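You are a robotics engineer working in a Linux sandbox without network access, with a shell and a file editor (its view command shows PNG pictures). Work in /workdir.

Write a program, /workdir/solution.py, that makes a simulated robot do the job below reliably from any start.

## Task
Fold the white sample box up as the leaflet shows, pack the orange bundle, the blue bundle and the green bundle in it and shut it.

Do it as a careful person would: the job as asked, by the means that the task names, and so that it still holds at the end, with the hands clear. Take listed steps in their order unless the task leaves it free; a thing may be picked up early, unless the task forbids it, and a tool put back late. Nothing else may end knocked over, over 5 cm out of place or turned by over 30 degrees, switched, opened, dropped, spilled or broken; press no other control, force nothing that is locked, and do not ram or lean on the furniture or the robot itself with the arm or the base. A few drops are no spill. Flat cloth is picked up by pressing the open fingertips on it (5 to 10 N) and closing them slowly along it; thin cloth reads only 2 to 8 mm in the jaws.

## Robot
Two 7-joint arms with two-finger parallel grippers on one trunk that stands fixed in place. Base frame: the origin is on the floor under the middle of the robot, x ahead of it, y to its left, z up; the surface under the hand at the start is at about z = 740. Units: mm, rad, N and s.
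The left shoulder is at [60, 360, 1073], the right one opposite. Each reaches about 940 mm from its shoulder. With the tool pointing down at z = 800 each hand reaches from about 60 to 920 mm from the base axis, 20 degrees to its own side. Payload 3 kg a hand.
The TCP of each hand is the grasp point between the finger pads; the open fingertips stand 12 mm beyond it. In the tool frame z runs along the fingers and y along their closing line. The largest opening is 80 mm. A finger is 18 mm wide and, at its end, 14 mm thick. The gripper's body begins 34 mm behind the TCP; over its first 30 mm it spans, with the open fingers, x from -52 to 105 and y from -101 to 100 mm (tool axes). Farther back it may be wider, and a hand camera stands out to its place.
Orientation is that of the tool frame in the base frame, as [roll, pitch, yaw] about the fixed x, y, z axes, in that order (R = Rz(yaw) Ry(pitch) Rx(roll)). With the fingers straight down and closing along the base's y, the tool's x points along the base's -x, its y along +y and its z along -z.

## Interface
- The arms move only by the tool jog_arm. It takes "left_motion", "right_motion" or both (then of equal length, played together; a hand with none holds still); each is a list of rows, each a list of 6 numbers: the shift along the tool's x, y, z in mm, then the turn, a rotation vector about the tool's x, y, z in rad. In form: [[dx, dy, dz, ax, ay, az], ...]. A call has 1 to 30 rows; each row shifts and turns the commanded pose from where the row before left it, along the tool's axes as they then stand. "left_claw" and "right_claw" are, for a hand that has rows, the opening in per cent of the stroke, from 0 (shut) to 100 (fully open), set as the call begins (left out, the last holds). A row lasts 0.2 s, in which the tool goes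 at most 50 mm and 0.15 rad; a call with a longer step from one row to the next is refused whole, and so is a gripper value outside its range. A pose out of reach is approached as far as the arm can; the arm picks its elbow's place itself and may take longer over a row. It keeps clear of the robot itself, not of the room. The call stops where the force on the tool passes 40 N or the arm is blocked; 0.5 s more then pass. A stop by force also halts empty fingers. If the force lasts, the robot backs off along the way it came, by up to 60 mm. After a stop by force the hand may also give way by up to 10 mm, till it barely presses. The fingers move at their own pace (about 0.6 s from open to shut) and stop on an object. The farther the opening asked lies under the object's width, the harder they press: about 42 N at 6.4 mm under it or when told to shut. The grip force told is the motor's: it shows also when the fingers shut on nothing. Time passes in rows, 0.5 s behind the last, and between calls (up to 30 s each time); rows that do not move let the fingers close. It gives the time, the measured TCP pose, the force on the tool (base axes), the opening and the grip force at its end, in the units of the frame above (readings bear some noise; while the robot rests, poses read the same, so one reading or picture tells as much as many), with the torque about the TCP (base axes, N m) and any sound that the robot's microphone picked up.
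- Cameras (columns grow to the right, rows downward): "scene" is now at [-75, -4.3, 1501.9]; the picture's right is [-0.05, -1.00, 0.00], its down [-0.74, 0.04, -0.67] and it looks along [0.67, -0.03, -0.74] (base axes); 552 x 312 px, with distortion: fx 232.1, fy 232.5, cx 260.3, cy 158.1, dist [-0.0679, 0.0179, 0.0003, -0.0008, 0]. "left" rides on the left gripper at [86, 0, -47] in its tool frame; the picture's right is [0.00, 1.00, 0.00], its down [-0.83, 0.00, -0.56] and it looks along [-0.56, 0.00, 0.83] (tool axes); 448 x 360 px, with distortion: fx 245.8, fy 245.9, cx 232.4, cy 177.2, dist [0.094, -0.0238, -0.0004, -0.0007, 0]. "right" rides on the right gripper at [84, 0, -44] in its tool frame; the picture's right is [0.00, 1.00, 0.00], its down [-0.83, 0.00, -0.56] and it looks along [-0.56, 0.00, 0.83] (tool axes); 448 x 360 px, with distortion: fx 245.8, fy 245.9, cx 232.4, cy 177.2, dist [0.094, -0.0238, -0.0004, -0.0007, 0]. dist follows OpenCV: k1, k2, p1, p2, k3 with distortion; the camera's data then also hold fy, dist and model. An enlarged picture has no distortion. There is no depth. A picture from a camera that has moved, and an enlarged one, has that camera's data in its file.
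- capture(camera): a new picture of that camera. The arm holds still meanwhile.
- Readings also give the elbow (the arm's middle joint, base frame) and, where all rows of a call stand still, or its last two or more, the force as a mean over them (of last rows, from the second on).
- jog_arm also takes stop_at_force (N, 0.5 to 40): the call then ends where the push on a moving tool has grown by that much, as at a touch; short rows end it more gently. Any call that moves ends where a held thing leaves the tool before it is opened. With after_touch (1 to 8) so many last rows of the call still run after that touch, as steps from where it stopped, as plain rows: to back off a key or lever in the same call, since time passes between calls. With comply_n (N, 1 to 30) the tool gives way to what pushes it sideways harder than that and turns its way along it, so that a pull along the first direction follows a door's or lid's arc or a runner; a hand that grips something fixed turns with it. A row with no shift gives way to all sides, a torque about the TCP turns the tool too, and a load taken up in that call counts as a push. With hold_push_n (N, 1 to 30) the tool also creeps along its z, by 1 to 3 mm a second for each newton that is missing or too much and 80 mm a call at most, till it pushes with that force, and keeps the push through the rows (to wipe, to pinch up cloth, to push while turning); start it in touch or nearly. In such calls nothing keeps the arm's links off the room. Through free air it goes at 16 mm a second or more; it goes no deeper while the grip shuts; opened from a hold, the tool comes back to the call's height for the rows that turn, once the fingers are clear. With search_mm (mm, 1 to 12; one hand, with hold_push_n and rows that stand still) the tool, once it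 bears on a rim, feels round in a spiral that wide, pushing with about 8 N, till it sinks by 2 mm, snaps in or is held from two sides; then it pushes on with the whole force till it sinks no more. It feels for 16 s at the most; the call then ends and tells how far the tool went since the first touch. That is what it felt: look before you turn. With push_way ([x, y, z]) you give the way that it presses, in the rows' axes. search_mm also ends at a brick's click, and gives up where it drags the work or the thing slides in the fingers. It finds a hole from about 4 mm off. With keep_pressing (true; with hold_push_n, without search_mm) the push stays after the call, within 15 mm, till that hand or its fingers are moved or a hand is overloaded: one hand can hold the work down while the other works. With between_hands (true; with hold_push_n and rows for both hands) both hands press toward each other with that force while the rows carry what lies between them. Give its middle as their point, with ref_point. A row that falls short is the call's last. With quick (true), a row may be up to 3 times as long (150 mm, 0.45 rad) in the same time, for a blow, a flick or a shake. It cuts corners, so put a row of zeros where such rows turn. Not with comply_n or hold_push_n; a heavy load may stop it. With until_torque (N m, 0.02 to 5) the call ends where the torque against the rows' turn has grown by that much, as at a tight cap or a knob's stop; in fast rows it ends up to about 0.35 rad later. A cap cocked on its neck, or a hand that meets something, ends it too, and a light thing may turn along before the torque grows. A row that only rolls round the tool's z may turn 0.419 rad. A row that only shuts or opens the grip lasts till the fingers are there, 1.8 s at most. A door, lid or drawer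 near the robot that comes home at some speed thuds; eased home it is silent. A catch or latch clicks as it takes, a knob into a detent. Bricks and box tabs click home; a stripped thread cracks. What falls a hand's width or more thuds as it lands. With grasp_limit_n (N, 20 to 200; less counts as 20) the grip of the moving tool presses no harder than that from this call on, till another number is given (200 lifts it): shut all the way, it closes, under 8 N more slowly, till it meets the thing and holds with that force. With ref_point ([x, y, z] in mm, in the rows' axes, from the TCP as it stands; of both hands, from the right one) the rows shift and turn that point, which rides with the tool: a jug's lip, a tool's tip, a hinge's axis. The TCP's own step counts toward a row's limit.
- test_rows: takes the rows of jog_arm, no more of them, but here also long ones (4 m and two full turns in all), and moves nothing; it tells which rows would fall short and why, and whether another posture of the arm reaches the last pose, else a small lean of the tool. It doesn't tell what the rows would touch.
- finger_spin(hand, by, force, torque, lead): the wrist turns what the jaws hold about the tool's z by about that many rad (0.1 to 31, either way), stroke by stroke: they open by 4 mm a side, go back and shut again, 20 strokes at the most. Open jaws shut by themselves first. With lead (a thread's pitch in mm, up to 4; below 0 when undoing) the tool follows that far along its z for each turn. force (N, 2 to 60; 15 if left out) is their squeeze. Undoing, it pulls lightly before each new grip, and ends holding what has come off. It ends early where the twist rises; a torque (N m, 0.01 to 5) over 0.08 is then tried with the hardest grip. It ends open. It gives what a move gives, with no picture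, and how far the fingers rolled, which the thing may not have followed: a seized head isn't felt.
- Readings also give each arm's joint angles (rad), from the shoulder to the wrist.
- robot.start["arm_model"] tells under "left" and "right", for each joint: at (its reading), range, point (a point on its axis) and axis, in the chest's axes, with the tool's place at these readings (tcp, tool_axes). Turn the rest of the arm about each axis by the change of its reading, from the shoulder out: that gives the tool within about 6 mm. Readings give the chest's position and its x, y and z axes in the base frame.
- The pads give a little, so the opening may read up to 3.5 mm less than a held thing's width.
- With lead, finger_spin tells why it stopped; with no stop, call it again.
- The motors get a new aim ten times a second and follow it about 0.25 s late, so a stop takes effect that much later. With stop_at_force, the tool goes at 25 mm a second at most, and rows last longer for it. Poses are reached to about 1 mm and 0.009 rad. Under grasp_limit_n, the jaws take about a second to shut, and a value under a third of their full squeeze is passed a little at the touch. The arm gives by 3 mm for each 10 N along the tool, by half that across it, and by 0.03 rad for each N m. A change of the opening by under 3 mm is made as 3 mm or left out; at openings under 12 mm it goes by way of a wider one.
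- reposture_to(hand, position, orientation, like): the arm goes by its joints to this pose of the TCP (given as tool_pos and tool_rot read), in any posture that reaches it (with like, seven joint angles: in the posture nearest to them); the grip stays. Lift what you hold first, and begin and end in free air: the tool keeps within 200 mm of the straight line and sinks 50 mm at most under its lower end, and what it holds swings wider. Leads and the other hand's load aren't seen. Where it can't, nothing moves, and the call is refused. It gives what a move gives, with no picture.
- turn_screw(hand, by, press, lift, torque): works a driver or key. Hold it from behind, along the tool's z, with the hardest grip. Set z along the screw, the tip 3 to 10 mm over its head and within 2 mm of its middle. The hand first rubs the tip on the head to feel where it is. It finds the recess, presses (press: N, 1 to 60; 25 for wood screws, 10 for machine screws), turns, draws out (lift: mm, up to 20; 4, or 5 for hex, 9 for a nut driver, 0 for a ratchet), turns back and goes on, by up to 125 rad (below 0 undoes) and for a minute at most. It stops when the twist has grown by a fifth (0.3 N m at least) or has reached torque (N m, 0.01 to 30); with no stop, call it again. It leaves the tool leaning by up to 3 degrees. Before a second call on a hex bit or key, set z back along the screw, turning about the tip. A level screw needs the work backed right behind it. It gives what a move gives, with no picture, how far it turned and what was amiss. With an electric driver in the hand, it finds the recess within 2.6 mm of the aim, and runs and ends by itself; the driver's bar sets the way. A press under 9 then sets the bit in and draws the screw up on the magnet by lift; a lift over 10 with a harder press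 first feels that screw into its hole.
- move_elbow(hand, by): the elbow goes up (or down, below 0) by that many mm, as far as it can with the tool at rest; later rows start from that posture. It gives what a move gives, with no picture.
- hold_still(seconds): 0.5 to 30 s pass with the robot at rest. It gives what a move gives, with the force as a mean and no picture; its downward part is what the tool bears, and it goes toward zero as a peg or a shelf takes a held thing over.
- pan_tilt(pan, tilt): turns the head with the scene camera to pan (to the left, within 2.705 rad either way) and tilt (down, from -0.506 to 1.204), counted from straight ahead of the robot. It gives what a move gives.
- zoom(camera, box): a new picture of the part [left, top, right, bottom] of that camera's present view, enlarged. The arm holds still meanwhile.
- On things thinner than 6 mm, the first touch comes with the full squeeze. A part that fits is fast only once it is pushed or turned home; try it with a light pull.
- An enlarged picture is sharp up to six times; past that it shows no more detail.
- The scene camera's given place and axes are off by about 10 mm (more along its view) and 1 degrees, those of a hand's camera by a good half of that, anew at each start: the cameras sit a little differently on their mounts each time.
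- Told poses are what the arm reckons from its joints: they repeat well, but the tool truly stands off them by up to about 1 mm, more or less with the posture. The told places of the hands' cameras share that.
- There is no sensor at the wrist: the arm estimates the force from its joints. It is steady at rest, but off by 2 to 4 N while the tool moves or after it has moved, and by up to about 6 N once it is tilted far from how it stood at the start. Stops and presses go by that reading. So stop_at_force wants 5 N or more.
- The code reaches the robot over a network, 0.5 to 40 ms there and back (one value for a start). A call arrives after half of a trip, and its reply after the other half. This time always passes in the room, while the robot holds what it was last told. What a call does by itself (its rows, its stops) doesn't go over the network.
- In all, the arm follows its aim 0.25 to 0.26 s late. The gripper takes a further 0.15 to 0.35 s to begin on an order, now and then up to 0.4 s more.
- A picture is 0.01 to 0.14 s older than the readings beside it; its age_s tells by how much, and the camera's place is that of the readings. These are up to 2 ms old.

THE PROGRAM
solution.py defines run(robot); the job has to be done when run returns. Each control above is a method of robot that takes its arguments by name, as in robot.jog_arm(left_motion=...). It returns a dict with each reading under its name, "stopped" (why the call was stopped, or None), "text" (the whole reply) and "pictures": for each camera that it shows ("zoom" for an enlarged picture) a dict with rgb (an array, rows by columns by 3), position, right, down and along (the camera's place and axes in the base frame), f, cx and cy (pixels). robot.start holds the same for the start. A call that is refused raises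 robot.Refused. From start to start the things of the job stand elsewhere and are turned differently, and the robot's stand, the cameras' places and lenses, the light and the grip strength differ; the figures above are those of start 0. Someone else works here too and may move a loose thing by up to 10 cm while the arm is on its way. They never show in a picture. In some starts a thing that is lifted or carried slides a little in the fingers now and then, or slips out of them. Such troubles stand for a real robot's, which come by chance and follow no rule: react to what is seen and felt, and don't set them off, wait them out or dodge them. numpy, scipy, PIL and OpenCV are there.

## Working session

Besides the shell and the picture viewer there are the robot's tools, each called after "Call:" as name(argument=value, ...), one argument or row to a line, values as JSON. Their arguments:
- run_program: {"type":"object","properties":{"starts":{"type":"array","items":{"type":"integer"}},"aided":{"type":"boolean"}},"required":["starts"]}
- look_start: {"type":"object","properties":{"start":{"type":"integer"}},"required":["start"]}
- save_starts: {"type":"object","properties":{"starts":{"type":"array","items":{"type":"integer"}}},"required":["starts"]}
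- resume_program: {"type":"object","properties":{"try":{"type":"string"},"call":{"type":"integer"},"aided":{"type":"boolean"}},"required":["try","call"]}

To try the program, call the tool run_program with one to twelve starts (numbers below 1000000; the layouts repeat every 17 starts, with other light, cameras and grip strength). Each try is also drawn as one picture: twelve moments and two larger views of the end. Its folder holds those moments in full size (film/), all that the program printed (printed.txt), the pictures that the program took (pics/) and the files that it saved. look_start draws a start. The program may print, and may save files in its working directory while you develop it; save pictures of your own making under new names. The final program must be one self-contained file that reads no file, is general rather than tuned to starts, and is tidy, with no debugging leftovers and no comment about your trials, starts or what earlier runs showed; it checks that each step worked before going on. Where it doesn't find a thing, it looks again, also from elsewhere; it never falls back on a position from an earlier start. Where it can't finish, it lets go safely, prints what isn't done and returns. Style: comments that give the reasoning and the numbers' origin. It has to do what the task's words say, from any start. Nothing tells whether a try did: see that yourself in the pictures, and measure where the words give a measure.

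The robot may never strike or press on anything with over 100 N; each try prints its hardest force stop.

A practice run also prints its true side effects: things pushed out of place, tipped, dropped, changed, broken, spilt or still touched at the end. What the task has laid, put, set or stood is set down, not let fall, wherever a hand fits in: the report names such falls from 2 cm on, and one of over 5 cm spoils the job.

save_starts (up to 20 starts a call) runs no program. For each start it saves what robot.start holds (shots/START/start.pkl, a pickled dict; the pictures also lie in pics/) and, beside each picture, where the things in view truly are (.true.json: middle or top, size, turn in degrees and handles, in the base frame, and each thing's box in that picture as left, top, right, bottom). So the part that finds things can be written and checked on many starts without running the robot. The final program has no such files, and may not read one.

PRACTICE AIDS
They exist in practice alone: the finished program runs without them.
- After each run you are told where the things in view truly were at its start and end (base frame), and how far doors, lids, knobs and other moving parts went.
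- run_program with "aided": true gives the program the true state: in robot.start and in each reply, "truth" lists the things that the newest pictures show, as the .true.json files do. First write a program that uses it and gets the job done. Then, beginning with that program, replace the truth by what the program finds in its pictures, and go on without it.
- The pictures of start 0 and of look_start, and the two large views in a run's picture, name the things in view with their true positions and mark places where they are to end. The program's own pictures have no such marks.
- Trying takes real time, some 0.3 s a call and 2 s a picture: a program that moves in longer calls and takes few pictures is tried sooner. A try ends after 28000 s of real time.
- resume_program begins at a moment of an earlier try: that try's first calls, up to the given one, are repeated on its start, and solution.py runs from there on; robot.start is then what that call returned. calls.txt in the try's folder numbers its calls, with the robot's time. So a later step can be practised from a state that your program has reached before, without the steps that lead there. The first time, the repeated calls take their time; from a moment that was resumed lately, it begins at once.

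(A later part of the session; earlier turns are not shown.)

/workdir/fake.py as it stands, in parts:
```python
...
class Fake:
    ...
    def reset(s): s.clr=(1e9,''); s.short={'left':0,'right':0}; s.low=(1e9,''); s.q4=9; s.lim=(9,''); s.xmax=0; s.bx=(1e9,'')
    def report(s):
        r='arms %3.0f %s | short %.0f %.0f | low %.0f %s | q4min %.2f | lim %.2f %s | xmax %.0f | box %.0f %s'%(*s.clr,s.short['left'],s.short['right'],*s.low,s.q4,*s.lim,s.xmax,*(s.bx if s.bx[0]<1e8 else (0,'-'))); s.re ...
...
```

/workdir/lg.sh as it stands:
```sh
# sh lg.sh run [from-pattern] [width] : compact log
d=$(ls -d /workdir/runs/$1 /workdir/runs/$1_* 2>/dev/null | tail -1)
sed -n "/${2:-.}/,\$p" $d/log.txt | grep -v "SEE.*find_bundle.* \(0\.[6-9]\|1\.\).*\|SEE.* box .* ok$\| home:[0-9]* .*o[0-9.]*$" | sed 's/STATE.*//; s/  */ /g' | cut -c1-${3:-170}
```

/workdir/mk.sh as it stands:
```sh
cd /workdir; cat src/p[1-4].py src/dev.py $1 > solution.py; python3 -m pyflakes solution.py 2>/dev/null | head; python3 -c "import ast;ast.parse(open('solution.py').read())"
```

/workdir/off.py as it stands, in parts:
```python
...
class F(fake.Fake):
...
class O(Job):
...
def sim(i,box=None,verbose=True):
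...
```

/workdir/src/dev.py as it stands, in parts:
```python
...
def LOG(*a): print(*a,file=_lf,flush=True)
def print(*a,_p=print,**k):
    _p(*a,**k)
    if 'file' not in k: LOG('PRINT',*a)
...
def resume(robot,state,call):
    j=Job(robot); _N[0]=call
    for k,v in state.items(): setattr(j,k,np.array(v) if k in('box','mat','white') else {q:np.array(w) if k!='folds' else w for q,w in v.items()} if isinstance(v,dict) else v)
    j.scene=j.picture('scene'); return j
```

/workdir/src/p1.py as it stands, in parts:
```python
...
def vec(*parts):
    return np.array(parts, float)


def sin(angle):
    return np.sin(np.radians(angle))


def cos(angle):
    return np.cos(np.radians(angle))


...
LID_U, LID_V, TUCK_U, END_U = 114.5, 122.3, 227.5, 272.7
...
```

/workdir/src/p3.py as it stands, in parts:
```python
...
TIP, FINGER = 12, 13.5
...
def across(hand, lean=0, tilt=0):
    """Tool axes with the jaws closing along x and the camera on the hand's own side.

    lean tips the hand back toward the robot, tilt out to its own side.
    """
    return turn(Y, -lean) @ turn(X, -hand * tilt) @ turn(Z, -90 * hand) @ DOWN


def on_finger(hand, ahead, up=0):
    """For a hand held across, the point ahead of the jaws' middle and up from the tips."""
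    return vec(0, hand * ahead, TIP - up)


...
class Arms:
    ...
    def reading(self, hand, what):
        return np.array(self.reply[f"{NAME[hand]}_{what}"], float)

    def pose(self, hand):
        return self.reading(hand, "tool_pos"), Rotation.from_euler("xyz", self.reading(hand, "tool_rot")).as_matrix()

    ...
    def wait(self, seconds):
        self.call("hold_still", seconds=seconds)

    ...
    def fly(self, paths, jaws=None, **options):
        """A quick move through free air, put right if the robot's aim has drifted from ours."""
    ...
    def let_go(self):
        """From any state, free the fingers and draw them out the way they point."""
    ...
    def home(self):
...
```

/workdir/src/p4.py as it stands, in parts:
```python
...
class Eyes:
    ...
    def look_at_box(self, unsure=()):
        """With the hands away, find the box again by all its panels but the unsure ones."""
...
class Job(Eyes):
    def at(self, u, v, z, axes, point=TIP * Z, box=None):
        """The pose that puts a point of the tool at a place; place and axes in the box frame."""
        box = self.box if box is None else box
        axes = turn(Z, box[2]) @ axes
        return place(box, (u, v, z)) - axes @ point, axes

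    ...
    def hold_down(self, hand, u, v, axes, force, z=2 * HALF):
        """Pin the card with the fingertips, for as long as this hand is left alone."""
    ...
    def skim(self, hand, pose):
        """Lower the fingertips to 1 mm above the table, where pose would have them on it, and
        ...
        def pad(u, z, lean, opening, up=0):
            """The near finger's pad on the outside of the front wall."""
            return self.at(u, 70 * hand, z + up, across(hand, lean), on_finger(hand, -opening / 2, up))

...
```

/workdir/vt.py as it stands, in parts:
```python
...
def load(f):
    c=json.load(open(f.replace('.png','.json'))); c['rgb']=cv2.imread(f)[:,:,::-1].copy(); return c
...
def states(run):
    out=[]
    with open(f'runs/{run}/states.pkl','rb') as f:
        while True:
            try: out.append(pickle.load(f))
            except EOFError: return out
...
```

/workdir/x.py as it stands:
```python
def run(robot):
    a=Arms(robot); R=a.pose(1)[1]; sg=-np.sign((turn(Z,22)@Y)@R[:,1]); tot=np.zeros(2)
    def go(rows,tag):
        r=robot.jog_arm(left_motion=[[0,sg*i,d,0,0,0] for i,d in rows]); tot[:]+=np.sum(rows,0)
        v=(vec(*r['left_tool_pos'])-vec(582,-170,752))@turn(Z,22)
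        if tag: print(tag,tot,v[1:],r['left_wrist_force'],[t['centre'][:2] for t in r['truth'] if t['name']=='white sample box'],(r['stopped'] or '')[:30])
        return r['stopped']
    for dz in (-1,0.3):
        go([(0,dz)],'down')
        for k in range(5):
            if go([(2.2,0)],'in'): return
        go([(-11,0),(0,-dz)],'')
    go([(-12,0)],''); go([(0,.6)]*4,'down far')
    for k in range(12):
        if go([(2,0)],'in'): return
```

View /workdir/v/a.png

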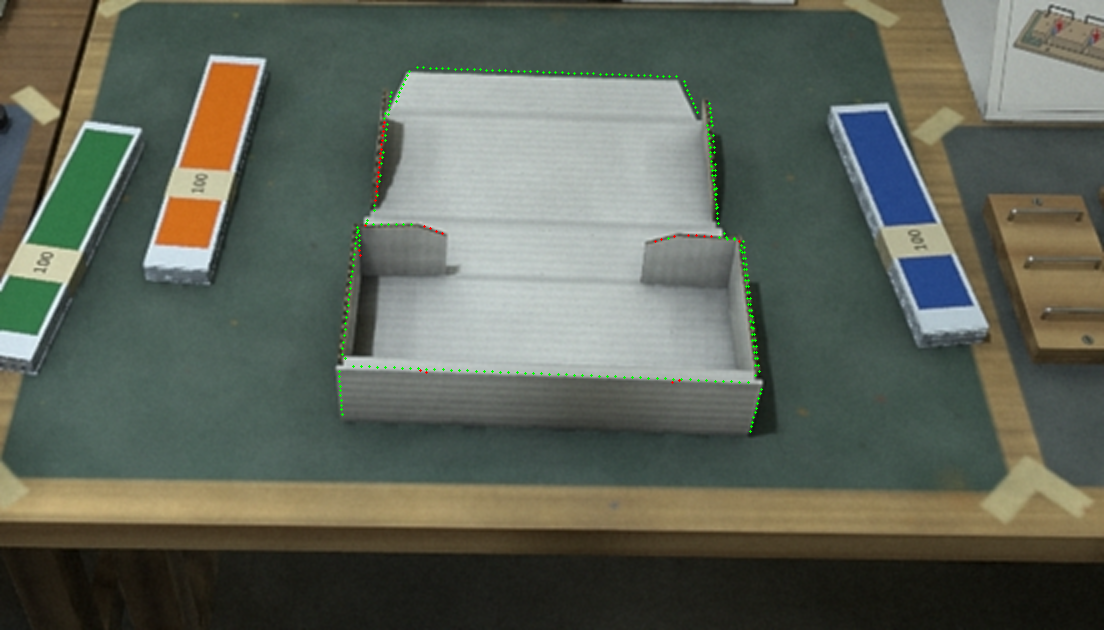

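```bash
cd /workdir && for d in runs/050_start6 runs/050_start7 runs/050_start3 runs/050_start8; do echo == $d; awk '/lift_tuck/&&!f{f=1} /STAGE pack/{f=0} f' $d/log.txt | grep "skim:902\|lift:\|hold_down:891\|PRINT\|confirm_box box\|fit_folds TK\|lift_tuck:124[45]" | sed 's/  */ /g; s/ o79.9//' | cut -c1-130; done
```

```text
== runs/050_start6
#262 t435 hold_down:891 l F[-8 6 30] d[ 0.5 -0.8 3.2] box=(532,-54,-1,0)
 SEE confirm_box box [530. -53.2 -0.7] 0.53 err [-2.5 1.3 0.3] BAD
#265 t439 skim:902 r F[-2 1 4] d[-0.6 0.5 3.5] o79.7
#268 t443 lift:1229 r F[13 -1 1] d[ 5.3 -2.3 1.5] box=(530,-53,-1,0) TK=2.6
#269 t446 lift:1230 r F[0 0 0] d[ 1. -0. -0.] TK=0.0
#271 t450 lift:1229 r F[12 3 1] d[ 4.9 -0.6 2.1] box=(530,-52,-1,0) TK=2.8
#272 t454 lift:1230 r F[0 1 1] d[ 0.9 -0.3 -0.2] box=(530,-52,-2,0) TK=1.0
#273 t456 lift_tuck:1244 r F[0 1 2] d[ 0.2 -0.1 -0.8] box=(530,-52,-1,0)
#274 t457 lift_tuck:1245 hold_still
 SEE measure:827 fit_folds TK 6.0(1.0) 0.74
#291 t476 hold_down:891 l F[-8 5 28] d[ 3. -0. 2.6] box=(531,-53,-2,0)
 SEE confirm_box box [529.7 -52.3 -1.8] 0.56 err [-1.8 1.2 0.2] ok
PRINT While trying to fold the tuck: the box has been moved
 SEE measure:827 fit_folds TK 4.0(1.0) 0.71
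#313 t500 hold_down:891 l F[-11 5 31] d[ 2.1 -0.2 2.7] box=(532,-53,-2,0)
 SEE confirm_box box [530.1 -52.4 -1.8] 0.53 err [-2.4 1.1 0.2] BAD
#316 t505 skim:902 r F[-3 0 10] d[-0.1 1. 3.3] o79.7
#319 t508 lift:1229 r F[18 0 -1] d[ 5.9 -2.8 2. ] o80.1 box=(530,-51,-3,0) TK=5.1
#320 t512 lift:1230 r F[ 8 -4 1] d[ 3. -2.7 1.2] TK=42.7
#322 t515 lift:1229 r F[12 3 2] d[4.6 0.6 3.7] TK=22.5
#323 t520 lift:1230 r F[5 2 0] d[1.8 0.7 0.1] TK=65.4
#324 t521 lift_tuck:1244 r F[ 4 1 -2] d[ 1.7 0.5 -0.6] TK=94.7
#325 t522 lift_tuck:1245 hold_still TK=95.3
 SEE measure:827 fit_folds TK 0.0(49.7) 0.04
 SEE measure:827 fit_folds TK 46.0(49.7) 0.76
== runs/050_start7
#295 t485 hold_down:891 l F[-10 6 30] d[-0.9 0.4 3.9] o79.8
 SEE confirm_box box [528.2 -48.8 -0.5] 0.59 err [-2.3 1.7 -0.5] BAD
#298 t488 skim:902 r F[-4 -3 6] d[ 0. -0.3 3.8] o79.4
#301 t492 lift:1229 r F[13 0 0] d[ 4.4 -1.5 2.5] o80.1 box=(529,-49,-1,0) TK=3.7
#302 t495 lift:1230 r F[1 0 0] d[0.5 0.7 1.1] o80.1 TK=0.0
#304 t498 lift:1229 r F[ 3 -1 2] d[ 1.2 -0.1 1.8] o80.1
#305 t503 lift:1230 r F[0 0 0] d[0.7 0.5 0.2] o80.1
#306 t504 lift_tuck:1244 r F[ 0 -1 -1] d[1.4 0.2 0.7] o80.1
#307 t506 lift_tuck:1245 hold_still
 SEE measure:827 fit_folds TK 56.0(0.0) 0.02
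 SEE measure:827 fit_folds TK 2.0(0.0) 0.84
#324 t529 hold_down:891 l F[-9 7 30] d[0.3 0.3 3.8] o80.1
 SEE confirm_box box [527.8 -48.4 -1. ] 0.58 err [-2.7 1.1 -0. ] BAD
#327 t533 skim:902 r F[-4 -3 9] d[1. 1.2 3.8] o79.4
#330 t537 lift:1229 r F[16 -2 0] d[ 5.6 -2.5 2.8] o80.1 box=(528,-48,-2,0) TK=4.6
#331 t540 lift:1230 r F[ 1 0 -1] d[-0.1 0.2 0.8] o80.1 box=(529,-49,-2,0) TK=8.2
#333 t543 lift:1229 r F[13 1 1] d[ 5.2 -0.2 3.6] o80.1 box=(528,-48,-2,0) TK=13.2
#334 t548 lift:1230 r F[8 0 5] d[ 4.1 -0.2 4.2] o80.1 TK=59.5
#335 t549 lift_tuck:1244 r F[4 0 0] d[ 1.6 -0.7 1.6] o80.1 TK=92.1
#336 t551 lift_tuck:1245 hold_still
 SEE measure:827 fit_folds TK 10.0(48.0) 0.68
#353 t570 hold_down:891 l F[-10 4 30] d[ 1.2 -0.4 3.8] o79.8 box=(530,-49,-2,0)
 SEE confirm_box box [527.9 -47.8 -1.9] 0.61 err [-2.6 1.7 0.1] BAD
#356 t575 skim:902 r F[-6 -1 8] d[-1.5 0.2 3.6] o79.4
#359 t578 lift:1229 r F[-1 0 0] d[-0.4 0.5 0.7] o80.1
#360 t582 lift:1230 r F[ 0 -1 -1] d[0.1 0.4 0.9] o80.1 TK=53.6
#362 t585 lift:1229 r F[ 0 -1 0] d[0.6 0.1 0.4] o80.1
#363 t590 lift:1230 r F[ 1 -1 -1] d[0. 0.6 0.4] o80.1 TK=69.5
#364 t591 lift_tuck:1244 r F[ 5 1 -3] d[ 1.9 -0.4 0.2] o80.1 TK=96.4
#365 t592 lift_tuck:1245 hold_still
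 SEE measure:827 fit_folds TK 16.0(52.4) 0.65
PRINT Stopped: could not fold the tuck. Not done: fold the lid's wings and tuck; pack the bundles; shut the lid.
== runs/050_start3
#279 t447 hold_down:891 l F[-9 7 30] d[ 1.7 -0.6 3.2] o79.6 box=(531,-111,0,0)
 SEE confirm_box box [ 531.3 -110.4 0. ] 0.64 err [-0.2 1.1 0. ] ok
#282 t451 skim:902 r F[-6 2 7] d[0.1 0.6 3.8] o79.3
#285 t454 lift:1229 r F[14 1 -1] d[ 4.9 -2.4 2.9] o80.1 box=(530,-110,-1,0) TK=4.1
#286 t458 lift:1230 r F[-2 0 -2] d[-0.1 -0.5 0.4] o79.8 TK=0.0
#288 t461 lift:1229 r F[2 3 1] d[ 0.4 -0.3 1.4] o80.0
#289 t466 lift:1230 r F[ 0 1 -2] d[-0.2 -0.5 0.8] o79.8
#290 t467 lift_tuck:1244 r F[ 0 1 -1] d[ 0.2 -0.7 0.5] o79.8
#291 t468 lift_tuck:1245 hold_still
 SEE measure:827 fit_folds TK 0.0(0.0) 0.63
#305 t486 hold_down:891 l F[-9 8 30] d[ 1.9 -0.8 3.2] o79.7
 SEE confirm_box box [ 530.8 -110. -0.5] 0.65 err [0.3 0.5 0.5] ok
#308 t490 skim:902 r F[-3 0 7] d[ 0.2 -0.1 3.4] o79.6
#311 t493 lift:1229 r F[13 2 -2] d[ 4.9 -1.5 2.4] o80.0 TK=3.8
#312 t496 lift:1230 r F[ 0 0 -2] d[ 1. -0.1 0.4] o79.8 TK=0.8
#314 t500 lift:1229 r F[11 1 0] d[4.9 0. 2.2] o80.0 TK=3.6
#315 t504 lift:1230 r F[-1 2 -2] d[0.6 0.2 0.8] o79.8 box=(529,-109,-2,0) TK=12.1
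#316 t506 lift_tuck:1244 r F[-1 0 0] d[0.6 0.7 0.5] o79.8 box=(529,-109,-1,0)
#317 t507 lift_tuck:1245 hold_still
 SEE measure:827 fit_folds TK 14.0(12.1) 0.60
#334 t526 hold_down:891 l F[-10 6 30] d[1.5 0. 3.2] o79.8 box=(530,-110,-1,0)
 SEE confirm_box box [ 530.4 -109.5 -1.3] 0.62 err [-0.1 1. -0.3] ok
#337 t530 skim:902 r F[-1 1 6] d[-0.5 -0.4 3.5] o79.8
#340 t533 lift:1229 r F[14 2 3] d[ 5.2 -1.6 4.1] o80.0 box=(529,-109,-2,0) TK=17.1
#341 t536 lift:1230 r F[ 2 -2 -4] d[ 0.9 -0.8 -0.1] o80.0 TK=48.1
#343 t540 lift:1229 r F[10 2 2] d[ 3.7 -0.6 3.7] o80.0 TK=23.2
#344 t544 lift:1230 r F[ 6 1 -2] d[ 1.9 -0.4 0. ] o80.0 TK=63.9
#345 t545 lift_tuck:1244 r F[ 4 1 -3] d[1.5 0.2 0.3] o80.0 TK=93.5
#346 t547 lift_tuck:1245 hold_still
 SEE measure:827 fit_folds TK 48.0(48.6) 0.29
 SEE measure:827 fit_folds TK 38.0(48.6) 0.67
== runs/050_start8
#299 t496 hold_down:891 l F[-9 6 31] d[ 1.2 -0.2 2.7] o79.4 box=(532,-69,0,0)
 SEE confirm_box box [532.4 -68.7 -0.4] 0.60 err [-0.1 0.8 -0.4] ok
#302 t500 skim:902 r F[-1 -3 5] d[ 0.2 -0.9 3.9] o80.0
#305 t504 lift:1229 r F[14 -1 -2] d[ 4.9 -0.4 2.1] o80.0 box=(531,-68,-1,0) TK=3.8
#306 t507 lift:1230 r F[ 1 -2 -1] d[ 0.8 0.9 -0. ] o80.0 TK=6.9
#308 t510 lift:1229 r F[12 1 -2] d[4.5 0.2 3.1] o80.0 TK=9.0
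#309 t515 lift:1230 r F[11 0 4] d[5. 0. 4.8] o80.0 TK=55.3
#310 t516 lift_tuck:1244 r F[ 4 -2 2] d[2.1 0.6 2.1] o80.0 TK=88.9
#311 t517 lift_tuck:1245 hold_still
 SEE measure:827 fit_folds TK 56.0(46.1) 0.74
```

```bash
cd /workdir
for d in runs/046* runs/047* runs/048* runs/049* runs/050_start18 runs/050_start21; do echo == $d; grep " lift:" $d/log.txt | sed 's/  */ /g; s/ o[0-9.]*//' | cut -d' ' -f4- | cut -c1-80 | tr '\n' '|'; echo; done; grep -n "STAGE fold_lid" runs/050_start7/log.txt | cut -c1-60; grep "^#29[0-9]" runs/050_start7/log.txt | cut -c1-120
```

```text
== runs/046_start1
r F[20 -1 2] d[ 3.5 -3.2 1.5] box=(531,-95,-1,0)|r F[10 -3 2] d[ 0.7 -2.6 0.3] TK=38.7|r F[11 1 3] d[ 2.1 -0.5 1.3]|r F[8 2 0] d[ 1. -0.2 -0.4] TK=60.2|
== runs/046_start13
l F[15 0 -2] d[4. 2. 2.6] box=(528,47,1,0) TK=2.0|l F[0 2 1] d[1. 0.2 0.6] box=(528,48,1,0) TK=11.4|l F[10 0 0] d[ 2.8 -1. 1.7] TK=12.8|l F[ 8 -2 -1] d[ 2.2 -1.2 1. ] TK=58.9|
== runs/046_start2
r F[18 -1 0] d[ 4.2 -2.8 3.2] box=(528,-84,-1,0) TK=2.1|r F[ 9 -1 0] d[ 1.1 -2.3 1.8] TK=40.0|r F[13 2 1] d[ 2.5 -0.3 2.9] TK=16.8|r F[6 2 1] d[0.4 0.1 0.3] TK=63.5|
== runs/046_start5
r F[14 2 2] d[ 3.7 -1.4 2.6] TK=1.8|r F[1 0 2] d[-0.2 -0.2 0.4] TK=11.9|r F[9 2 3] d[ 2.3 -0.9 2.1] TK=13.2|r F[7 1 2] d[ 1.6 -0.6 0.4] TK=58.3|
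== runs/047_start5

== runs/048_start5

== runs/049_start5

== runs/050_start18
r F[15 0 0] d[ 5.1 -2. 2.3] box=(533,-92,-1,0) TK=3.2|r F[0 1 0] d[0.4 0.4 0.6] TK=0.0|r F[2 1 2] d[1.3 0.3 1.8]|r F[ 1 0 -1] d[1.2 0.3 1.1]|r F[15 1 -2] d[ 4.7 -1.9 2.6] box=(532,-92,-2,0) TK=4.3|r F[-1 1 -1] d[-0.1 0.5 0.4] box=(533,-92,-2,0) TK=4.8|r F[15 2 1] d[ 4.6 -0.6 3.7] TK=9.1|r F[10 -2 7] d[ 5.2 -0.8 5. ] box=(532,-91,-2,0) TK=55.1|
== runs/050_start21
r F[15 -1 0] d[ 5.1 -1.6 1.8] box=(529,-55,-1,0) TK=3.4|r F[ 2 -1 0] d[0.2 0.4 0.1] TK=4.4|r F[15 1 1] d[ 5. -0.8 2.8] TK=9.2|r F[ 8 -2 4] d[ 3.8 -0.9 2.5] box=(529,-55,-1,0) TK=58.2|r F[ 3 -1 2] d[-0.1 1. 0.1]|r F[ 3 1 -1] d[0.1 0.7 0.2] TK=52.6|r F[ 2 -1 1] d[0.4 0.9 0.4]|r F[2 0 0] d[ 0.7 1.1 -0.6] TK=67.9|
250:STAGE fold_lid_flaps call 238 STATE {'fix': {'left': [-0
#293 t481 lift_tuck:1234 l F[-2 -1  0] d[-1.1  0.1 -0.7] o80.1 r F[-1 -1  2] d[0.2 0.5 0.6] o80.1
#294 t483 hold_down:889 l F[-2  0 11] d[-0.9  0.4  4.1] o79.8
#295 t485 hold_down:891 l F[-10   6  30] d[-0.9  0.4  3.9] o79.8
#297 t486 skim:900 r F[-2 -1  0] d[ 0.6 -0.1  0.3] o80.1
#298 t488 skim:902 r F[-4 -3  6] d[ 0.  -0.3  3.8] o79.4
#299 t489 skim:904 r F[-1 -1  0] d[-0.3 -0.2 -0.3] o80.1
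```

```bash
cd /workdir && cat > rs2.sh <<'E'
# sh rs2.sh run stage call file : resume program with the state of that stage, body from file (uses j)
d=$(ls -d /workdir/runs/$1 /workdir/runs/$1_* 2>/dev/null | tail -1)
l=$(grep "^STAGE $2 " $d/log.txt | tail -1)
{ echo "def run(robot):"; echo "    j=self=resume(robot,${l#*STATE },$3)"; echo "    try:"; sed 's/^/        /' $4; echo "    except Trouble as t: print('STOPPED',t); j.arms.let_go()"; } > x.py
sh mk.sh x.py
E
cat > b.py <<'E'
j.folds.update({('wing',1):96,('wing',-1):96}); j.look_at_box()
hand, length = self.near_hand, END_U - TUCK_U
def finger(out, z):
    return self.at(TUCK_U + out, 75 * hand, z, across(hand, -2.5, 15), on_finger(hand, 40) + 6 * X)
holder = (157, -25 * hand)
self.arms.fly({-hand: [self.at(*holder, z, across(-hand)) for z in (100, 25)], hand: [finger(length + 6, z) for z in (80, 25)]}, {-hand: 80, hand: 80})
self.hold_down(-hand, *holder, across(-hand), 30)
low = self.skim(hand, finger(length + 6, 0)); LOG('low',low)
self.go(hand, finger(length - 7.5, low), step=3, still=2)
for angle in (3,6,9,12,15,18,21):
    self.go(hand, finger(length * cos(angle) - 7.5 * (1 - angle / 80), max(length * sin(angle) - 2, 0) + low))
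    LOG('   angle',angle,'tip z',(self.arms.pose(hand)[0]-finger(0,0)[0])[2].round(1), 'left F',self.arms.reading(-hand,'wrist_force'))
    if angle in(6,12): self.arms.wait(2)
E
sh rs2.sh 050_start7 fold_lid_flaps 292 b.py; sed -n '286,294p' runs/050_start7/calls.txt | cut -c1-100
```

```text
286 474.8 s zoom
287 476.4 s jog_arm
288 476.5 s zoom
289 476.9 s zoom
290 477.3 s zoom
291 477.8 s zoom
292 477.9 s zoom
293 481.2 s jog_arm
294 483.3 s jog_arm
```

Call:
resume_program(
  try="050_start7",
  call=291,
  aided=true,
)

```text
start 7: the program ran to its end; ended at 503 s after 19 calls; force stops 1, the hardest at 54 N; side effects: sample box back is still touched; sample box lid is still touched; picture: runs/051_start7/film.png
truly, at the start (base frame, mm): white sample box middle [555.0, -131.0, 741.0], turned -82.0 degrees; orange bundle middle [649.0, 108.0, 748.0], turned -4.0 degrees; white sample box inside top [556.0, -131.0, 743.0], turned -82.0 degrees; blue bundle middle [706.0, -346.0, 748.0], turned -6.0 degrees; green bundle middle [559.0, 197.0, 748.0], turned -5.0 degrees; black thumb nut middle [600.0, 308.0, 747.0], turned -90.0 degrees; black thumb nut middle [670.0, 308.0, 747.0], turned -90.0 degrees; white sample box right side middle [577.0, -282.0, 741.0], turned to 0.0 degrees (shut 90.0, open 0.0); white sample box right back ear middle [663.0, -270.0, 741.0], turned to 0.0 degrees (shut 90.0, open 0.0); clamp bar middle [670.0, 365.0, 744.0], turned 0.0 degrees; wire staple middle [595.0, -455.0, 757.0], turned -90.0 degrees; wire staple middle [640.0, -455.0, 757.0], turned -90.0 degrees; wire staple middle [550.0, -455.0, 757.0], turned -90.0 degrees; white sample box left back ear middle [619.0, 33.0, 741.0], turned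 to 0.0 degrees (shut 90.0, open 0.0); black thumb nut middle [740.0, 308.0, 747.0], turned -90.0 degrees; white sample box right front ear middle [490.0, -295.0, 741.0], turned to -0.0 degrees (shut 90.0, open 0.0)
truly, at the end (base frame, mm): white sample box middle [531.0, -50.0, 742.0], turned -90.0 degrees; orange bundle middle [527.0, 111.0, 748.0], turned 0.0 degrees; white sample box inside top [533.0, -50.0, 743.0], turned -90.0 degrees; blue bundle middle [706.0, -346.0, 748.0], turned -6.0 degrees; green bundle middle [559.0, 197.0, 748.0], turned -5.0 degrees; white sample box lid middle [702.0, -51.0, 741.0], turned to 0.0 degrees (shut 90.0, open 0.0); white sample box right lid wing middle [705.0, -170.0, 761.0], turned to 98.6 degrees (shut 90.0, open 0.0); white sample box back wall middle [619.0, -51.0, 741.0], turned to -0.0 degrees (shut 90.0, open 0.0); white sample box lid flap middle [781.0, -52.0, 741.0], turned to 0.0 degrees (shut 90.0, open 0.0); white sample box left lid wing middle [706.0, 68.0, 761.0], turned to 97.0 degrees (shut 90.0, open 0.0); white sample box left back ear middle [592.0, 46.0, 768.0], turned to 85.8 degrees (shut 90.0, open 0.0); white sample box right back ear middle [591.0, -148.0, 768.0], turned to 85.9 degrees (shut 90.0, open 0.0); white sample box left side middle [532.0, 76.0, 768.0], turned to 90.8 degrees (shut 90.0, open 0.0); white sample box inner wall middle [476.0, -50.0, 769.0], turned to 96.3 degrees (shut 90.0, open 0.0); white sample box right side middle [530.0, -177.0, 768.0], turned to 90.8 degrees (shut 90.0, open 0.0); white sample box wall top middle [472.0, -50.0, 795.0], turned to 82.9 degrees (shut 90.0, open 0.0)
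truly, parts that move: white sample box right side turns from 90 (shut) to 0 (open) degrees: 0 at the start, 0 to 156.1 on the way, 90.8 at the end; white sample box right back ear turns from 90 (shut) to 0 (open) degrees: 0 at the start, -63 to 148 on the way, 85.9 at the end; white sample box left back ear turns from 90 (shut) to 0 (open) degrees: 0 at the start, -59.3 to 148.7 on the way, 85.8 at the end; white sample box right front ear turns from 90 (shut) to 0 (open) degrees: -0 at the start, -63 to 146.6 on the way, 89.6 at the end; white sample box left lid wing turns from 90 (shut) to 0 (open) degrees: 0 at the start, 0 to 163 on the way, 97 at the end; white sample box lid turns from 90 (shut) to 0 (open) degrees: -0 at the start, -0 to 1.1 on the way, 0 at the end; white sample box lid flap turns from 90 (shut) to 0 (open) degrees: -0 at the start, -0 to 0.1 on the way, 0 at the end; white sample box back wall turns from 90 (shut) to 0 (open) degrees: -0 at the start, -1.6 to 1.4 on the way, -0 at the end
```

```bash
cd /workdir && sh lg.sh 051 . 150
```

```text
#293 t478 picture:723 capture box=(530,-50,0,0) or=(527,111,748,0,0) bl=(706,-346,748,-6,0) gr=(559,197,748,-5,0) RS=90.8 RF=89.6
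#295 t482 ? l F[-1 -1 0] d[ 1.1 0.4 -0.8] o80.1 r F[ 0 -1 1] d[-0.5 -0.7 -0.2] o80.1 LID=0.0 RW=98.6 BW=-0.0 TK=0.1 LW=97.0 LB=85.8 RB=85.9 LS=90.8 IW
#296 t484 hold_down:895 l F[-4 2 12] d[0.7 1. 3.8] o80.1
#297 t485 hold_down:897 l F[-10 7 30] d[1.3 0.3 4. ] o80.1 box=(531,-50,0,0)
#298 t487 skim:906 r F[ 0 -1 0] d[-1.4 -0.4 -1.1] o80.1
#299 t490 skim:908 r F[-4 -2 8] d[-1.1 -0.2 3.6] o79.8
#300 t490 skim:910 r F[ 0 -1 0] d[-1.5 -0.2 -1.4] o80.1
#301 t491 skim:912 r F[-1 0 0] d[ 0.4 -0.5 0.5] o80.1
low 2.1237105178504407
#302 t493 ? r F[3 0 2] d[ 1.5 -0.2 2.1] o80.1
#303 t494 ? r F[2 0 2] d[ 1.2 -0.3 1.6] o80.1
 angle 3 tip z 4.1 left F [-9.7 6.7 30.2]
#304 t494 ? r F[ 0 0 -1] d[0.4 0.3 0.3] o80.1
 angle 6 tip z 5.1 left F [-9.8 6.8 30.4]
#305 t497 ? hold_still
#306 t498 ? r F[ 1 0 -1] d[0.2 0.4 0.7] o80.1
 angle 9 tip z 7.9 left F [-9.7 6.6 29.9]
#307 t498 ? r F[ 0 0 -1] d[-0. 0.5 0.2] o80.1
 angle 12 tip z 9.7 left F [-9.5 6.5 30. ]
#308 t501 ? hold_still
#309 t502 ? r F[0 0 0] d[0. 0.6 0.3] o80.1
 angle 15 tip z 12.1 left F [-9.6 6.5 30. ]
#310 t502 ? r F[ 1 -1 0] d[0.5 0.5 0.6] o80.1
 angle 18 tip z 14.7 left F [-9.7 6.4 29.9]
#311 t503 ? r F[0 0 1] d[0.3 0.1 0.4] o80.1
 angle 21 tip z 16.7 left F [-9.7 6.6 30.1]
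```

```bash
cd /workdir && grep -h -B2 "passed its limit" runs/046*/log.txt runs/047*/log.txt runs/048*/log.txt runs/049*/log.txt | sed 's/  */ /g; s/STOP.*limit/STOP/' | cut -c1-120; echo; for r in 046_start1 046_start5; do grep "lift_tuck\| lift:" runs/$r/log.txt | sed 's/  */ /g' | cut -c1-110|head -8; done; grep -h "skim:902" runs/050*/log.txt | sed 's/  */ /g' | cut -d' ' -f4-12 | cut -c1-40 | paste - - - - | head -14; ls runs/046_start1
```

```text
 SEE confirm_box box [ 582.3 -169.7 21.6] 0.51 err [-0.2 0.8 -0.4] ok
#41 t55 lift_flap:1014 l F[ 1 -1 -2] d[-0. 0.4 -0.9] o0.0
#42 t56 lift_flap:1017 l F[ 2 0 -2] d[-1.8 8.8 0.9] o9.8 box=(583,-171,22,0) STOP at 40 N (the readings are from after t
PRINT While trying to fold a side up: stopped in row 4 (left hand): the force on the tool passed its limit at 40 N (the 

#263 t438 lift_tuck:1201 l F[ 1 -1 -1] d[-0.5 -0.7 1.2] o80.1 r F[0 1 2] d[ 0.2 -0.3 -0. ] o0.0
#267 t443 lift_tuck:1205 r F[2 1 2] d[0.6 0.1 8.7] o0.0 STOP stopped in row 1 (right hand): the force on the t
#284 t462 lift_tuck:1201 l F[ 0 0 -2] d[ 1.9 1.9 -3.2] o80.1 r F[2 1 2] d[-0.4 -0.1 -0.9] o0.0
#285 t462 lift_tuck:1201 l F[-1 0 -2] d[-0.1 0.5 0.1] o80.1
#289 t468 lift_tuck:1205 r F[-1 1 5] d[-1. -0.5 -0. ] o0.0
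#290 t470 lift:1196 r F[20 -1 2] d[ 3.5 -3.2 1.5] o0.0 box=(531,-95,-1,0)
#291 t473 lift:1197 r F[10 -3 2] d[ 0.7 -2.6 0.3] o0.0 TK=38.7
#292 t475 lift_tuck:1210 r F[2 1 3] d[-0.6 -0.1 -0.5] o0.0 box=(531,-96,-1,0) TK=14.1
#286 t474 lift_tuck:1201 l F[ 2 -2 -2] d[ 0.1 -0.2 -0.5] o79.8 r F[1 1 1] d[ 0.8 -1.3 -0.4] o0.0
#306 t500 lift_tuck:1201 l F[ 1 0 -4] d[-0.5 0.8 -1.8] o79.8 r F[0 1 1] d[ 0.6 -0.3 0.3] o0.0
#307 t501 lift_tuck:1201 l F[ 2 1 -4] d[-0.4 -0.4 -0.1] o79.8
#311 t506 lift_tuck:1205 r F[0 1 2] d[-0.2 -0.8 0.2] o0.0
#312 t508 lift:1196 r F[14 2 2] d[ 3.7 -1.4 2.6] o0.0 TK=1.8
#313 t512 lift:1197 r F[1 0 2] d[-0.2 -0.2 0.4] o0.0 TK=11.9
#314 t513 lift_tuck:1210 r F[2 0 1] d[ 0.2 -0.4 0.4] o0.0
#315 t515 lift:1196 r F[9 2 3] d[ 2.3 -0.9 2.1] o0.0 TK=13.2
l F[-1 2 9] d[0.9 0.6 2.6] o0.0 box=(583	r F[0 0 8] d[-0.3 0.2 2.7] o0.0	l F[-1 1 6] d[0.6 0.1 2.3] o0.0	l F[0 2 6] d[0.5 0.9 2.3] o0.0
r F[-1 0 7] d[-0.2 -0.2 2.7] o0.0	r F[-2 0 6] d[ 0.7 -0. 3.2] o79.4	r F[-3 0 6] d[ 0.4 -0.5 3.3] o79.4	l F[1 1 6] d[-0.7 1.1 2.7] o0.0
r F[-1 -1 9] d[0.3 0.5 2.8] o0.0	l F[1 0 4] d[-0.5 0.1 2. ] o0.0	r F[-4 -2 7] d[-0.4 -0.6 2.7] o0.0	r F[-2 -2 9] d[-0.6 0.4 3.4] o79.4
r F[ 0 -1 6] d[ 0.2 -0.2 3.6]	l F[-4 2 11] d[-0.6 -0.6 3. ] o0.0	r F[-1 -2 8] d[-1.7 0.9 2.7] o0.0 box=(5	l F[-5 0 7] d[-1. 0.1 3.1] o0.0
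r F[-2 0 4] d[-0.4 -0.4 2.9] o0.0	r F[-6 2 7] d[0.1 0.6 3.8] o79.3	r F[-3 0 7] d[ 0.2 -0.1 3.4] o79.6	r F[-1 1 6] d[-0.5 -0.4 3.5] o79.8
r F[-3 0 9] d[-0.9 0.1 2.7] o0.0 box=(57	l F[-2 2 8] d[ 0.1 -1. 2.7] o0.0	l F[-1 0 7] d[-0.1 0.8 2.7] o0.0	r F[-1 0 5] d[ 1.4 -1.5 2.6] o0.0
r F[-2 1 4] d[-0.6 0.5 3.5] o79.7	r F[-3 0 10] d[-0.1 1. 3.3] o79.7	l F[-5 1 9] d[0.2 0.8 3.3] o0.0	r F[-1 -2 9] d[ 0.8 -0.2 2.9] o0.0
l F[-4 1 10] d[-1.4 1.2 3.6] o0.0	r F[-6 -1 8] d[0. 0.1 3. ] o0.0	r F[-4 -3 6] d[ 0. -0.3 3.8] o79.4	r F[-4 -3 9] d[1. 1.2 3.8] o79.4
r F[-6 -1 8] d[-1.5 0.2 3.6] o79.4	r F[-2 -2 8] d[-0.6 0.3 2.8] o0.0	l F[-1 2 8] d[0.5 0.3 2.5] o0.0	l F[0 0 5] d[0.8 0. 2.7] o0.0
r F[-4 1 5] d[0.4 0.4 3.1] o0.0	r F[-1 -3 5] d[ 0.2 -0.9 3.9] o80.0		
calls.txt
film
film.png
log.txt
pics
printed.txt
solution.py
states.pkl
```

```bash
cd /workdir && cat > b.py <<'E'
j.folds.update({('wing',1):96,('wing',-1):96}); j.look_at_box()
hand, length = self.near_hand, END_U - TUCK_U
def finger(out, z):
    return self.at(TUCK_U + out, 75 * hand, z, across(hand, -3, 0), on_finger(hand, 40))
holder = (130, -25 * hand)
self.arms.fly({-hand: [self.at(*holder, z, across(-hand)) for z in (100, 25)], hand: [finger(length + 6, z) for z in (80, 25)]}, {-hand: 80, hand: 80})
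self.hold_down(-hand, *holder, across(-hand), 30)
low = self.skim(hand, finger(length + 6, 0))-1; LOG('low',low)
self.go(hand, finger(length + 6, low))
self.go(hand, finger(length - 7.5, low), step=3, still=2)
for angle in (3,6,9,12,15,18,21,27,33):
    self.go(hand, finger(length * cos(angle) - 7.5 * (1 - angle / 80), max(length * sin(angle) - 2, 0) + low))
    LOG('   angle',angle,'tip z',(self.arms.pose(hand)[0]-finger(0,0)[0])[2].round(1), 'left F',self.arms.reading(-hand,'wrist_force'))
    if angle in(6,12): self.arms.wait(2)
E
sh rs2.sh 050_start7 fold_lid_flaps 292 b.py; cat off.py | head -60; cat fake.py | head -120
```

```text
"""offline kinematic run of the whole job with vision replaced by truth"""
import sys
exec(open('vt.py').read())
for p in('p3','p4'): exec(open(f'src/{p}.py').read())
import fake,traceback,os
ALL=os.environ.get('ALL')
class F(fake.Fake):
    def reposture_to(s,hand,position,orientation,like):
        R=Rotation.from_euler('xyz',orientation).as_matrix(); s.q[hand],e=fake.ik(hand,np.array(like),np.array(position),R,40); s.cmd[hand]=(np.array(position),R); return s.reply()
    def jog_arm(s,**k):
        for h in('left','right'):
            for r in k.get(h+'_motion',[]): assert np.linalg.norm(r[:3])<=50 and np.linalg.norm(r[3:])<=.15,r
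        r=super().jog_arm(**k)
        for h in('left','right'):
            if k.get('grasp_limit_n')==25 and h+'_motion' in k: r[h+'_opening']=44
        r['heard']='click, click'; return r
class O(Job):
    def picture(s,c): return None
    def zoom_on_box(s,*a): return None
    def look_at_box(s,*c): pass
    def measure(s,*c):
        if c[0][0]==['back wall']: s.folds.update({'back wall':88,'lid':92})
    def zoom(s,*a): return 1
    def confirm_box(s): pass
    def look_at_bundles(s): s.arms.home()
    def bundle_near(s,c,p,*a): return p
    def hold_down(s,hand,u,v,axes,force,z=3): s.go(hand,*(s.at(u,v,z+a,axes) for a in(15,0)))
    def skim(s,hand,pose): s.go(hand,shifted(pose,Z)); return 1
    def put_aside(s,c,h,g):
        Job.put_aside(s,c,h,g); print('   aside',c,h,s.bundles[c].round(),'->',g.round()); s.bundles[c]=g
def sim(i,box=None,verbose=True):
    st=pickle.load(open(f'shots/{i}/start.pkl','rb')); T=truth(i); f=F(st); j=O(f)
    j.box=tpose(T['white sample box'],90) if box is None else box; j.bundles={c:tpose(T[c+' bundle']) for c in COLOURS}
    m={0:(473,-22),1:(424,-72),2:(424,-72),3:(473,-72),4:(424,-22),5:(473,-122),6:(424,-22),7:(424,-72),8:(424,-22),9:(473,28),10:(473,78),11:(424,-72),12:(473,78),13:(473,78),14:(424,-72),15:(424,-72),16:(473,28)}[i]
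    j.mat=vec(m[0]+2,m[1]-3,0); j.mat_half=310
    global calibrate; calibrate=lambda shots,p:(p,j.fix,1); j.scene=type('S',(),{'correct':lambda s,f:0})()
    j.arms.home(); f.reset(); out={}
    for n in('calibrated','fold_sides','fold_ears','fold_front','fold_lid_flaps','pack','shut'):
        getattr(j,n)(); out[n]=(f.clr,max(f.short.values()),f.lim,f.low,f.q4); r=f.report()
        if verbose and (ALL or out[n][0][0]<17 or out[n][1]>1 or out[n][2][0]<.15 or n=='fold_ears'): print(i,'%-14s'%n,r[:-9],j.box.round())
    return out,j,f
TILT=float(os.environ.get('TILT',15))
def one(i):
    import io,contextlib
    b=io.StringIO()
    with contextlib.redirect_stdout(b):
        try: sim(i)
        except Exception: print(i,'EXC',traceback.format_exc()[-300:])
    return b.getvalue()
if __name__=='__main__':
    from multiprocessing import Pool
    for r in Pool(2).imap(one,list(map(int,sys.argv[1:]))): print(r,end='')
"""offline kinematic stand-in: reach, joint limits, arm-arm clearance"""
import numpy as np, pickle
from scipy.spatial.transform import Rotation as Rot
AM=pickle.load(open('/workdir/shots/0/start.pkl','rb'))['arm_model']
def rv(a,t):
    K=np.array([[0,-a[2],a[1]],[a[2],0,-a[0]],[-a[1],a[0],0]]); return np.eye(3)+np.sin(t)*K+(1-np.cos(t))*K@K
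def fk(h,q):
    m=AM[h]; R=np.eye(3); p=np.array([0,0,1073.]); P=[];A=[]
    for i in range(7):
        a=np.array(m['axis'][i]); a/=np.linalg.norm(a); pt=np.array(m['point'][i]); P.append(R@pt+p); A.append(R@a)
        Ri=rv(a,q[i]-m['at'][i]); p=p+R@(pt-Ri@pt); R=R@Ri
    return R@np.array(m['tcp'])+p,R@Rot.from_matrix(np.array(m['tool_axes']).T).as_matrix(),np.array(P),np.array(A)
def jac(p,P,A): return np.vstack([np.cross(A,p-P).T/300,A.T])
def ik(h,q,p,R,n=12):
    lim=np.array(AM[h]['range']); q=q.copy()
    for _ in range(n):
        p0,R0,P,A=fk(h,q); e=np.r_[(p-p0)/300,Rot.from_matrix(R@R0.T).as_rotvec()]
        if np.abs(e).max()<3e-4: break
        J=jac(p0,P,A); W=np.ones(7)
        for k in range(2):
            Jw=J*W; dq=W*(Jw.T@np.linalg.solve(Jw@Jw.T+1e-3*np.eye(6),e))
            bad=((q+dq<lim[:,0])|(q+dq>lim[:,1]))
            if not bad.any(): break
            W[bad]=0
        q=np.clip(q+np.clip(dq,-.3,.3),lim[:,0],lim[:,1])
    p0,R0,_,_=fk(h,q); return q,np.linalg.norm(p-p0)+300*Rot.from_matrix(R@R0.T).magnitude()
def spheres(h,q,op=80):
    p,R,P,A=fk(h,q); w=P[5]; b=A[5]*(-1 if h=='left' else 1); f=-A[4] if (P[3]-w)@A[4]<0 else A[4]
    C=[];N=[]
    def cap(name,a,c,r,r2=None):
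        n=max(1,int(np.linalg.norm(c-a)/(r*.6)))
        for t in np.linspace(0,1,n+1): C.append(np.r_[a+(c-a)*t,r+((r2 or r)-r)*t]); N.append(name)
    T=lambda *v:p+R@np.array(v,float)
    cap('bulge',w,w+82*b,50,44); cap('bulge',w+85*b,w+70*b+150*f,38); cap('fore',w+190*f+15*b,w+380*f,58)
    cap('l6',w,T(0,0,-207),48); cap('l6',T(0,0,-140),T(0,0,-248),46)
    cap('nub',T(0,-80,-125),T(0,80,-125),28)
    for z in(-52,-72,-92): cap('body',T(0,-83,z),T(0,83,z),21)
    cap('black',T(-40,-6,-57),T(-40,-6,-74),14); cap('black',T(-40,6,-57),T(-40,6,-74),14)
    cap('cam',T(94,0,-60),T(94,0,-62),19); cap('bar',T(30,0,-95),T(85,0,-68),7)
    for s in(-1,1): cap('finger',T(0,s*(op/2+6.5),4),T(0,s*(op/2+6.5),-4),8); cap('finger',T(0,s*(op/2+9),-10),T(0,s*(op/2+16),-28),9)
    return np.array(C),N
class Fake:
    class Refused(Exception): pass
    def __init__(s,start,box=None):
        s.q={h:np.array(start[h+'_joint angles'],float) for h in('left','right')}; s.op={'left':80,'right':80}; s.t=0
        s.cmd={h:fk(h,s.q[h])[:2] for h in s.q}; s.box=box; s.reset(); s.start=s.reply(); s.obst=None
    def reset(s): s.clr=(1e9,''); s.short={'left':0,'right':0}; s.low=(1e9,''); s.q4=9; s.lim=(9,''); s.xmax=0; s.bx=(1e9,'')
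    def report(s):
        r='arms %3.0f %s | short %.0f %.0f | low %.0f %s | q4min %.2f | lim %.2f %s | xmax %.0f | box %.0f %s'%(*s.clr,s.short['left'],s.short['right'],*s.low,s.q4,*s.lim,s.xmax,*(s.bx if s.bx[0]<1e8 else (0,'-'))); s.reset(); return r
    def reply(s):
        r={'stopped':None,'text':'','time_s':s.t,'pictures':{}}
        for h in s.q:
            p,R,P,A=fk(h,s.q[h]); r.update({h+'_tool_pos':p,h+'_tool_rot':Rot.from_matrix(R).as_euler('xyz'),h+'_wrist_force':np.zeros(3),h+'_opening':s.op[h],h+'_joint angles':s.q[h],h+'_elbow':P[3],h+'_finger_force':0})
        if s.box is not None: r['truth']=[{'name':'white sample box','centre':[s.box[0],s.box[1],741.5],'yaw':s.box[2]-90,'tilt':0}]
        return r
    def check(s):
        (a,na),(b,nb)=[spheres(h,s.q[h],s.op[h]) for h in('left','right')]
        d=np.linalg.norm(a[:,None,:3]-b[None,:,:3],axis=2)-a[:,None,3]-b[None,:,3]; i,j=np.unravel_index(d.argmin(),d.shape)
        s.clr=min(s.clr,(d[i,j],na[i]+'/'+nb[j]))
        for c,n,h in((a,na,'left'),(b,nb,'right')):
            z=c[:,2]-c[:,3]-740+1e3*(np.array(n)=='finger'); s.low=min(s.low,(z.min(),h[0]+n[z.argmin()])); s.q4=min(s.q4,s.q[h][3])
            lim=np.array(AM[h]['range']); m=np.minimum(s.q[h]-lim[:,0],lim[:,1]-s.q[h]); s.lim=min(s.lim,(m.min(),h[0]+str(m.argmin()+1))); s.xmax=max(s.xmax,(c[:,0]+c[:,3]).max())
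            if s.obst is not None:
                pts,names=s.obst; d=np.linalg.norm(c[:,None,:3]-pts[None],axis=2)-c[:,3:]+1e3*(np.array(n)=='finger')[:,None]; i,j=np.unravel_index(d.argmin(),d.shape); s.bx=min(s.bx,(d[i,j],h[0]+n[i]+'/'+names[j]))
    def jog_arm(s,left_motion=None,right_motion=None,left_claw=None,right_claw=None,**kw):
        M={h:m for h,m in(('left',left_motion),('right',right_motion)) if m}
        for h,c in(('left',left_claw),('right',right_claw)):
            if c is not None: s.op[h]=c*.8
        n=len(next(iter(M.values())))
        for i in range(n):
            for h in M:
                p,R=s.cmd[h]; r=np.array(M[h][i]); s.cmd[h]=(p+R@r[:3],R@Rot.from_rotvec(r[3:]).as_matrix())
                s.q[h],e=ik(h,s.q[h],*s.cmd[h]); s.short[h]=max(s.short[h],e)
            s.check()
        s.t+=.2*n+.5; return s.reply()
    def move_elbow(s,hand,by):
        z=fk(hand,s.q[hand])[2][3][2]+by; sg=1 if hand=='left' else -1
        for _ in range(200):
            p,R,P,A=fk(hand,s.q[hand])
            if (P[3][2]-z)*np.sign(by)>=0: break
            n=np.linalg.svd(jac(p,P,A))[2][-1]; n*=np.sign(n[2])*(-np.sign(by))
            s.q[hand],_=ik(hand,s.q[hand]+.02*n,*s.cmd[hand])
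        s.t+=2; return s.reply()
    def hold_still(s,seconds): s.t+=seconds; return s.reply()
    def zoom(s,**k): return s.reply()
    def capture(s,**k): return s.reply()
```

```bash
cd /workdir && cat > o2.py <<'E'
"""offline check of a body file (b.py) at several box places"""
import sys
exec(open('off.py').read().split('def sim(')[0])
for x,y in [eval(a) for a in sys.argv[1:]] or [(526,-50),(526,0.1),(526,-120),(526,120)]:
    st=pickle.load(open('shots/7/start.pkl','rb')); f=F(st); j=self=O(f); j.box=vec(x,y,0); j.mat=vec(424,-72,0); j.mat_half=310; j.arms.home(); f.reset(); LOG=lambda *a:0
    exec(open('b.py').read()); print(x,y,f.report())
E
python3 o2.py
```

```text
526 -50 arms   1 l6/bulge | short 0 0 | low 41 rbody | q4min 1.12 | lim 0.37 r2 | xmax 880 | box 0 -
526 0.1 arms   2 bulge/l6 | short 0 0 | low 41 lbody | q4min 0.97 | lim 0.33 l2 | xmax 880 | box 0 -
526 -120 arms  -3 l6/bulge | short 0 0 | low 41 rbody | q4min 1.15 | lim 0.40 l2 | xmax 880 | box 0 -
526 120 arms  -3 bulge/l6 | short 0 0 | low 41 lbody | q4min 1.15 | lim 0.40 r2 | xmax 880 | box 0 -
```

```bash
cd /workdir && cat > b.py <<'E'
j.folds.update({('wing',1):96,('wing',-1):96}); j.look_at_box()
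hand = self.near_hand
def heel(lean, opening, z):
    return self.at(184, 40*hand, z, across(hand, lean), on_finger(hand, -opening/2 - FINGER))
self.arms.fly({hand: [heel(0,80,z) for z in (90, 20)]}, {hand: 80})
self.go(hand, *(heel(0,80,z) for z in (10,6.5,5,3.8,2.5,1,-1,-3,-4.5)), still=2)
self.go(hand, heel(0,70,-4.5), jaws=70, still=3)
for lean in (2,4,6,9,12,15,18,21,25):
    self.go(hand, heel(lean,70,-4.5), swing=1.5)
    LOG('   lean',lean,'grip',self.arms.reading(hand,'finger_force'),'torque',self.arms.reading(hand,'torque'))
E
python3 o2.py; sh rs2.sh 050_start7 fold_lid_flaps 292 b.py
```

```text
Traceback (most recent call last):
  File "/workdir/o2.py", line 6, in <module>
    exec(open('b.py').read()); print(x,y,f.report())
    ~~~~^^^^^^^^^^^^^^^^^^^^^
  File "<string>", line 10, in <module>
  File "<string>", line 63, in reading
KeyError: 'right_torque'
```

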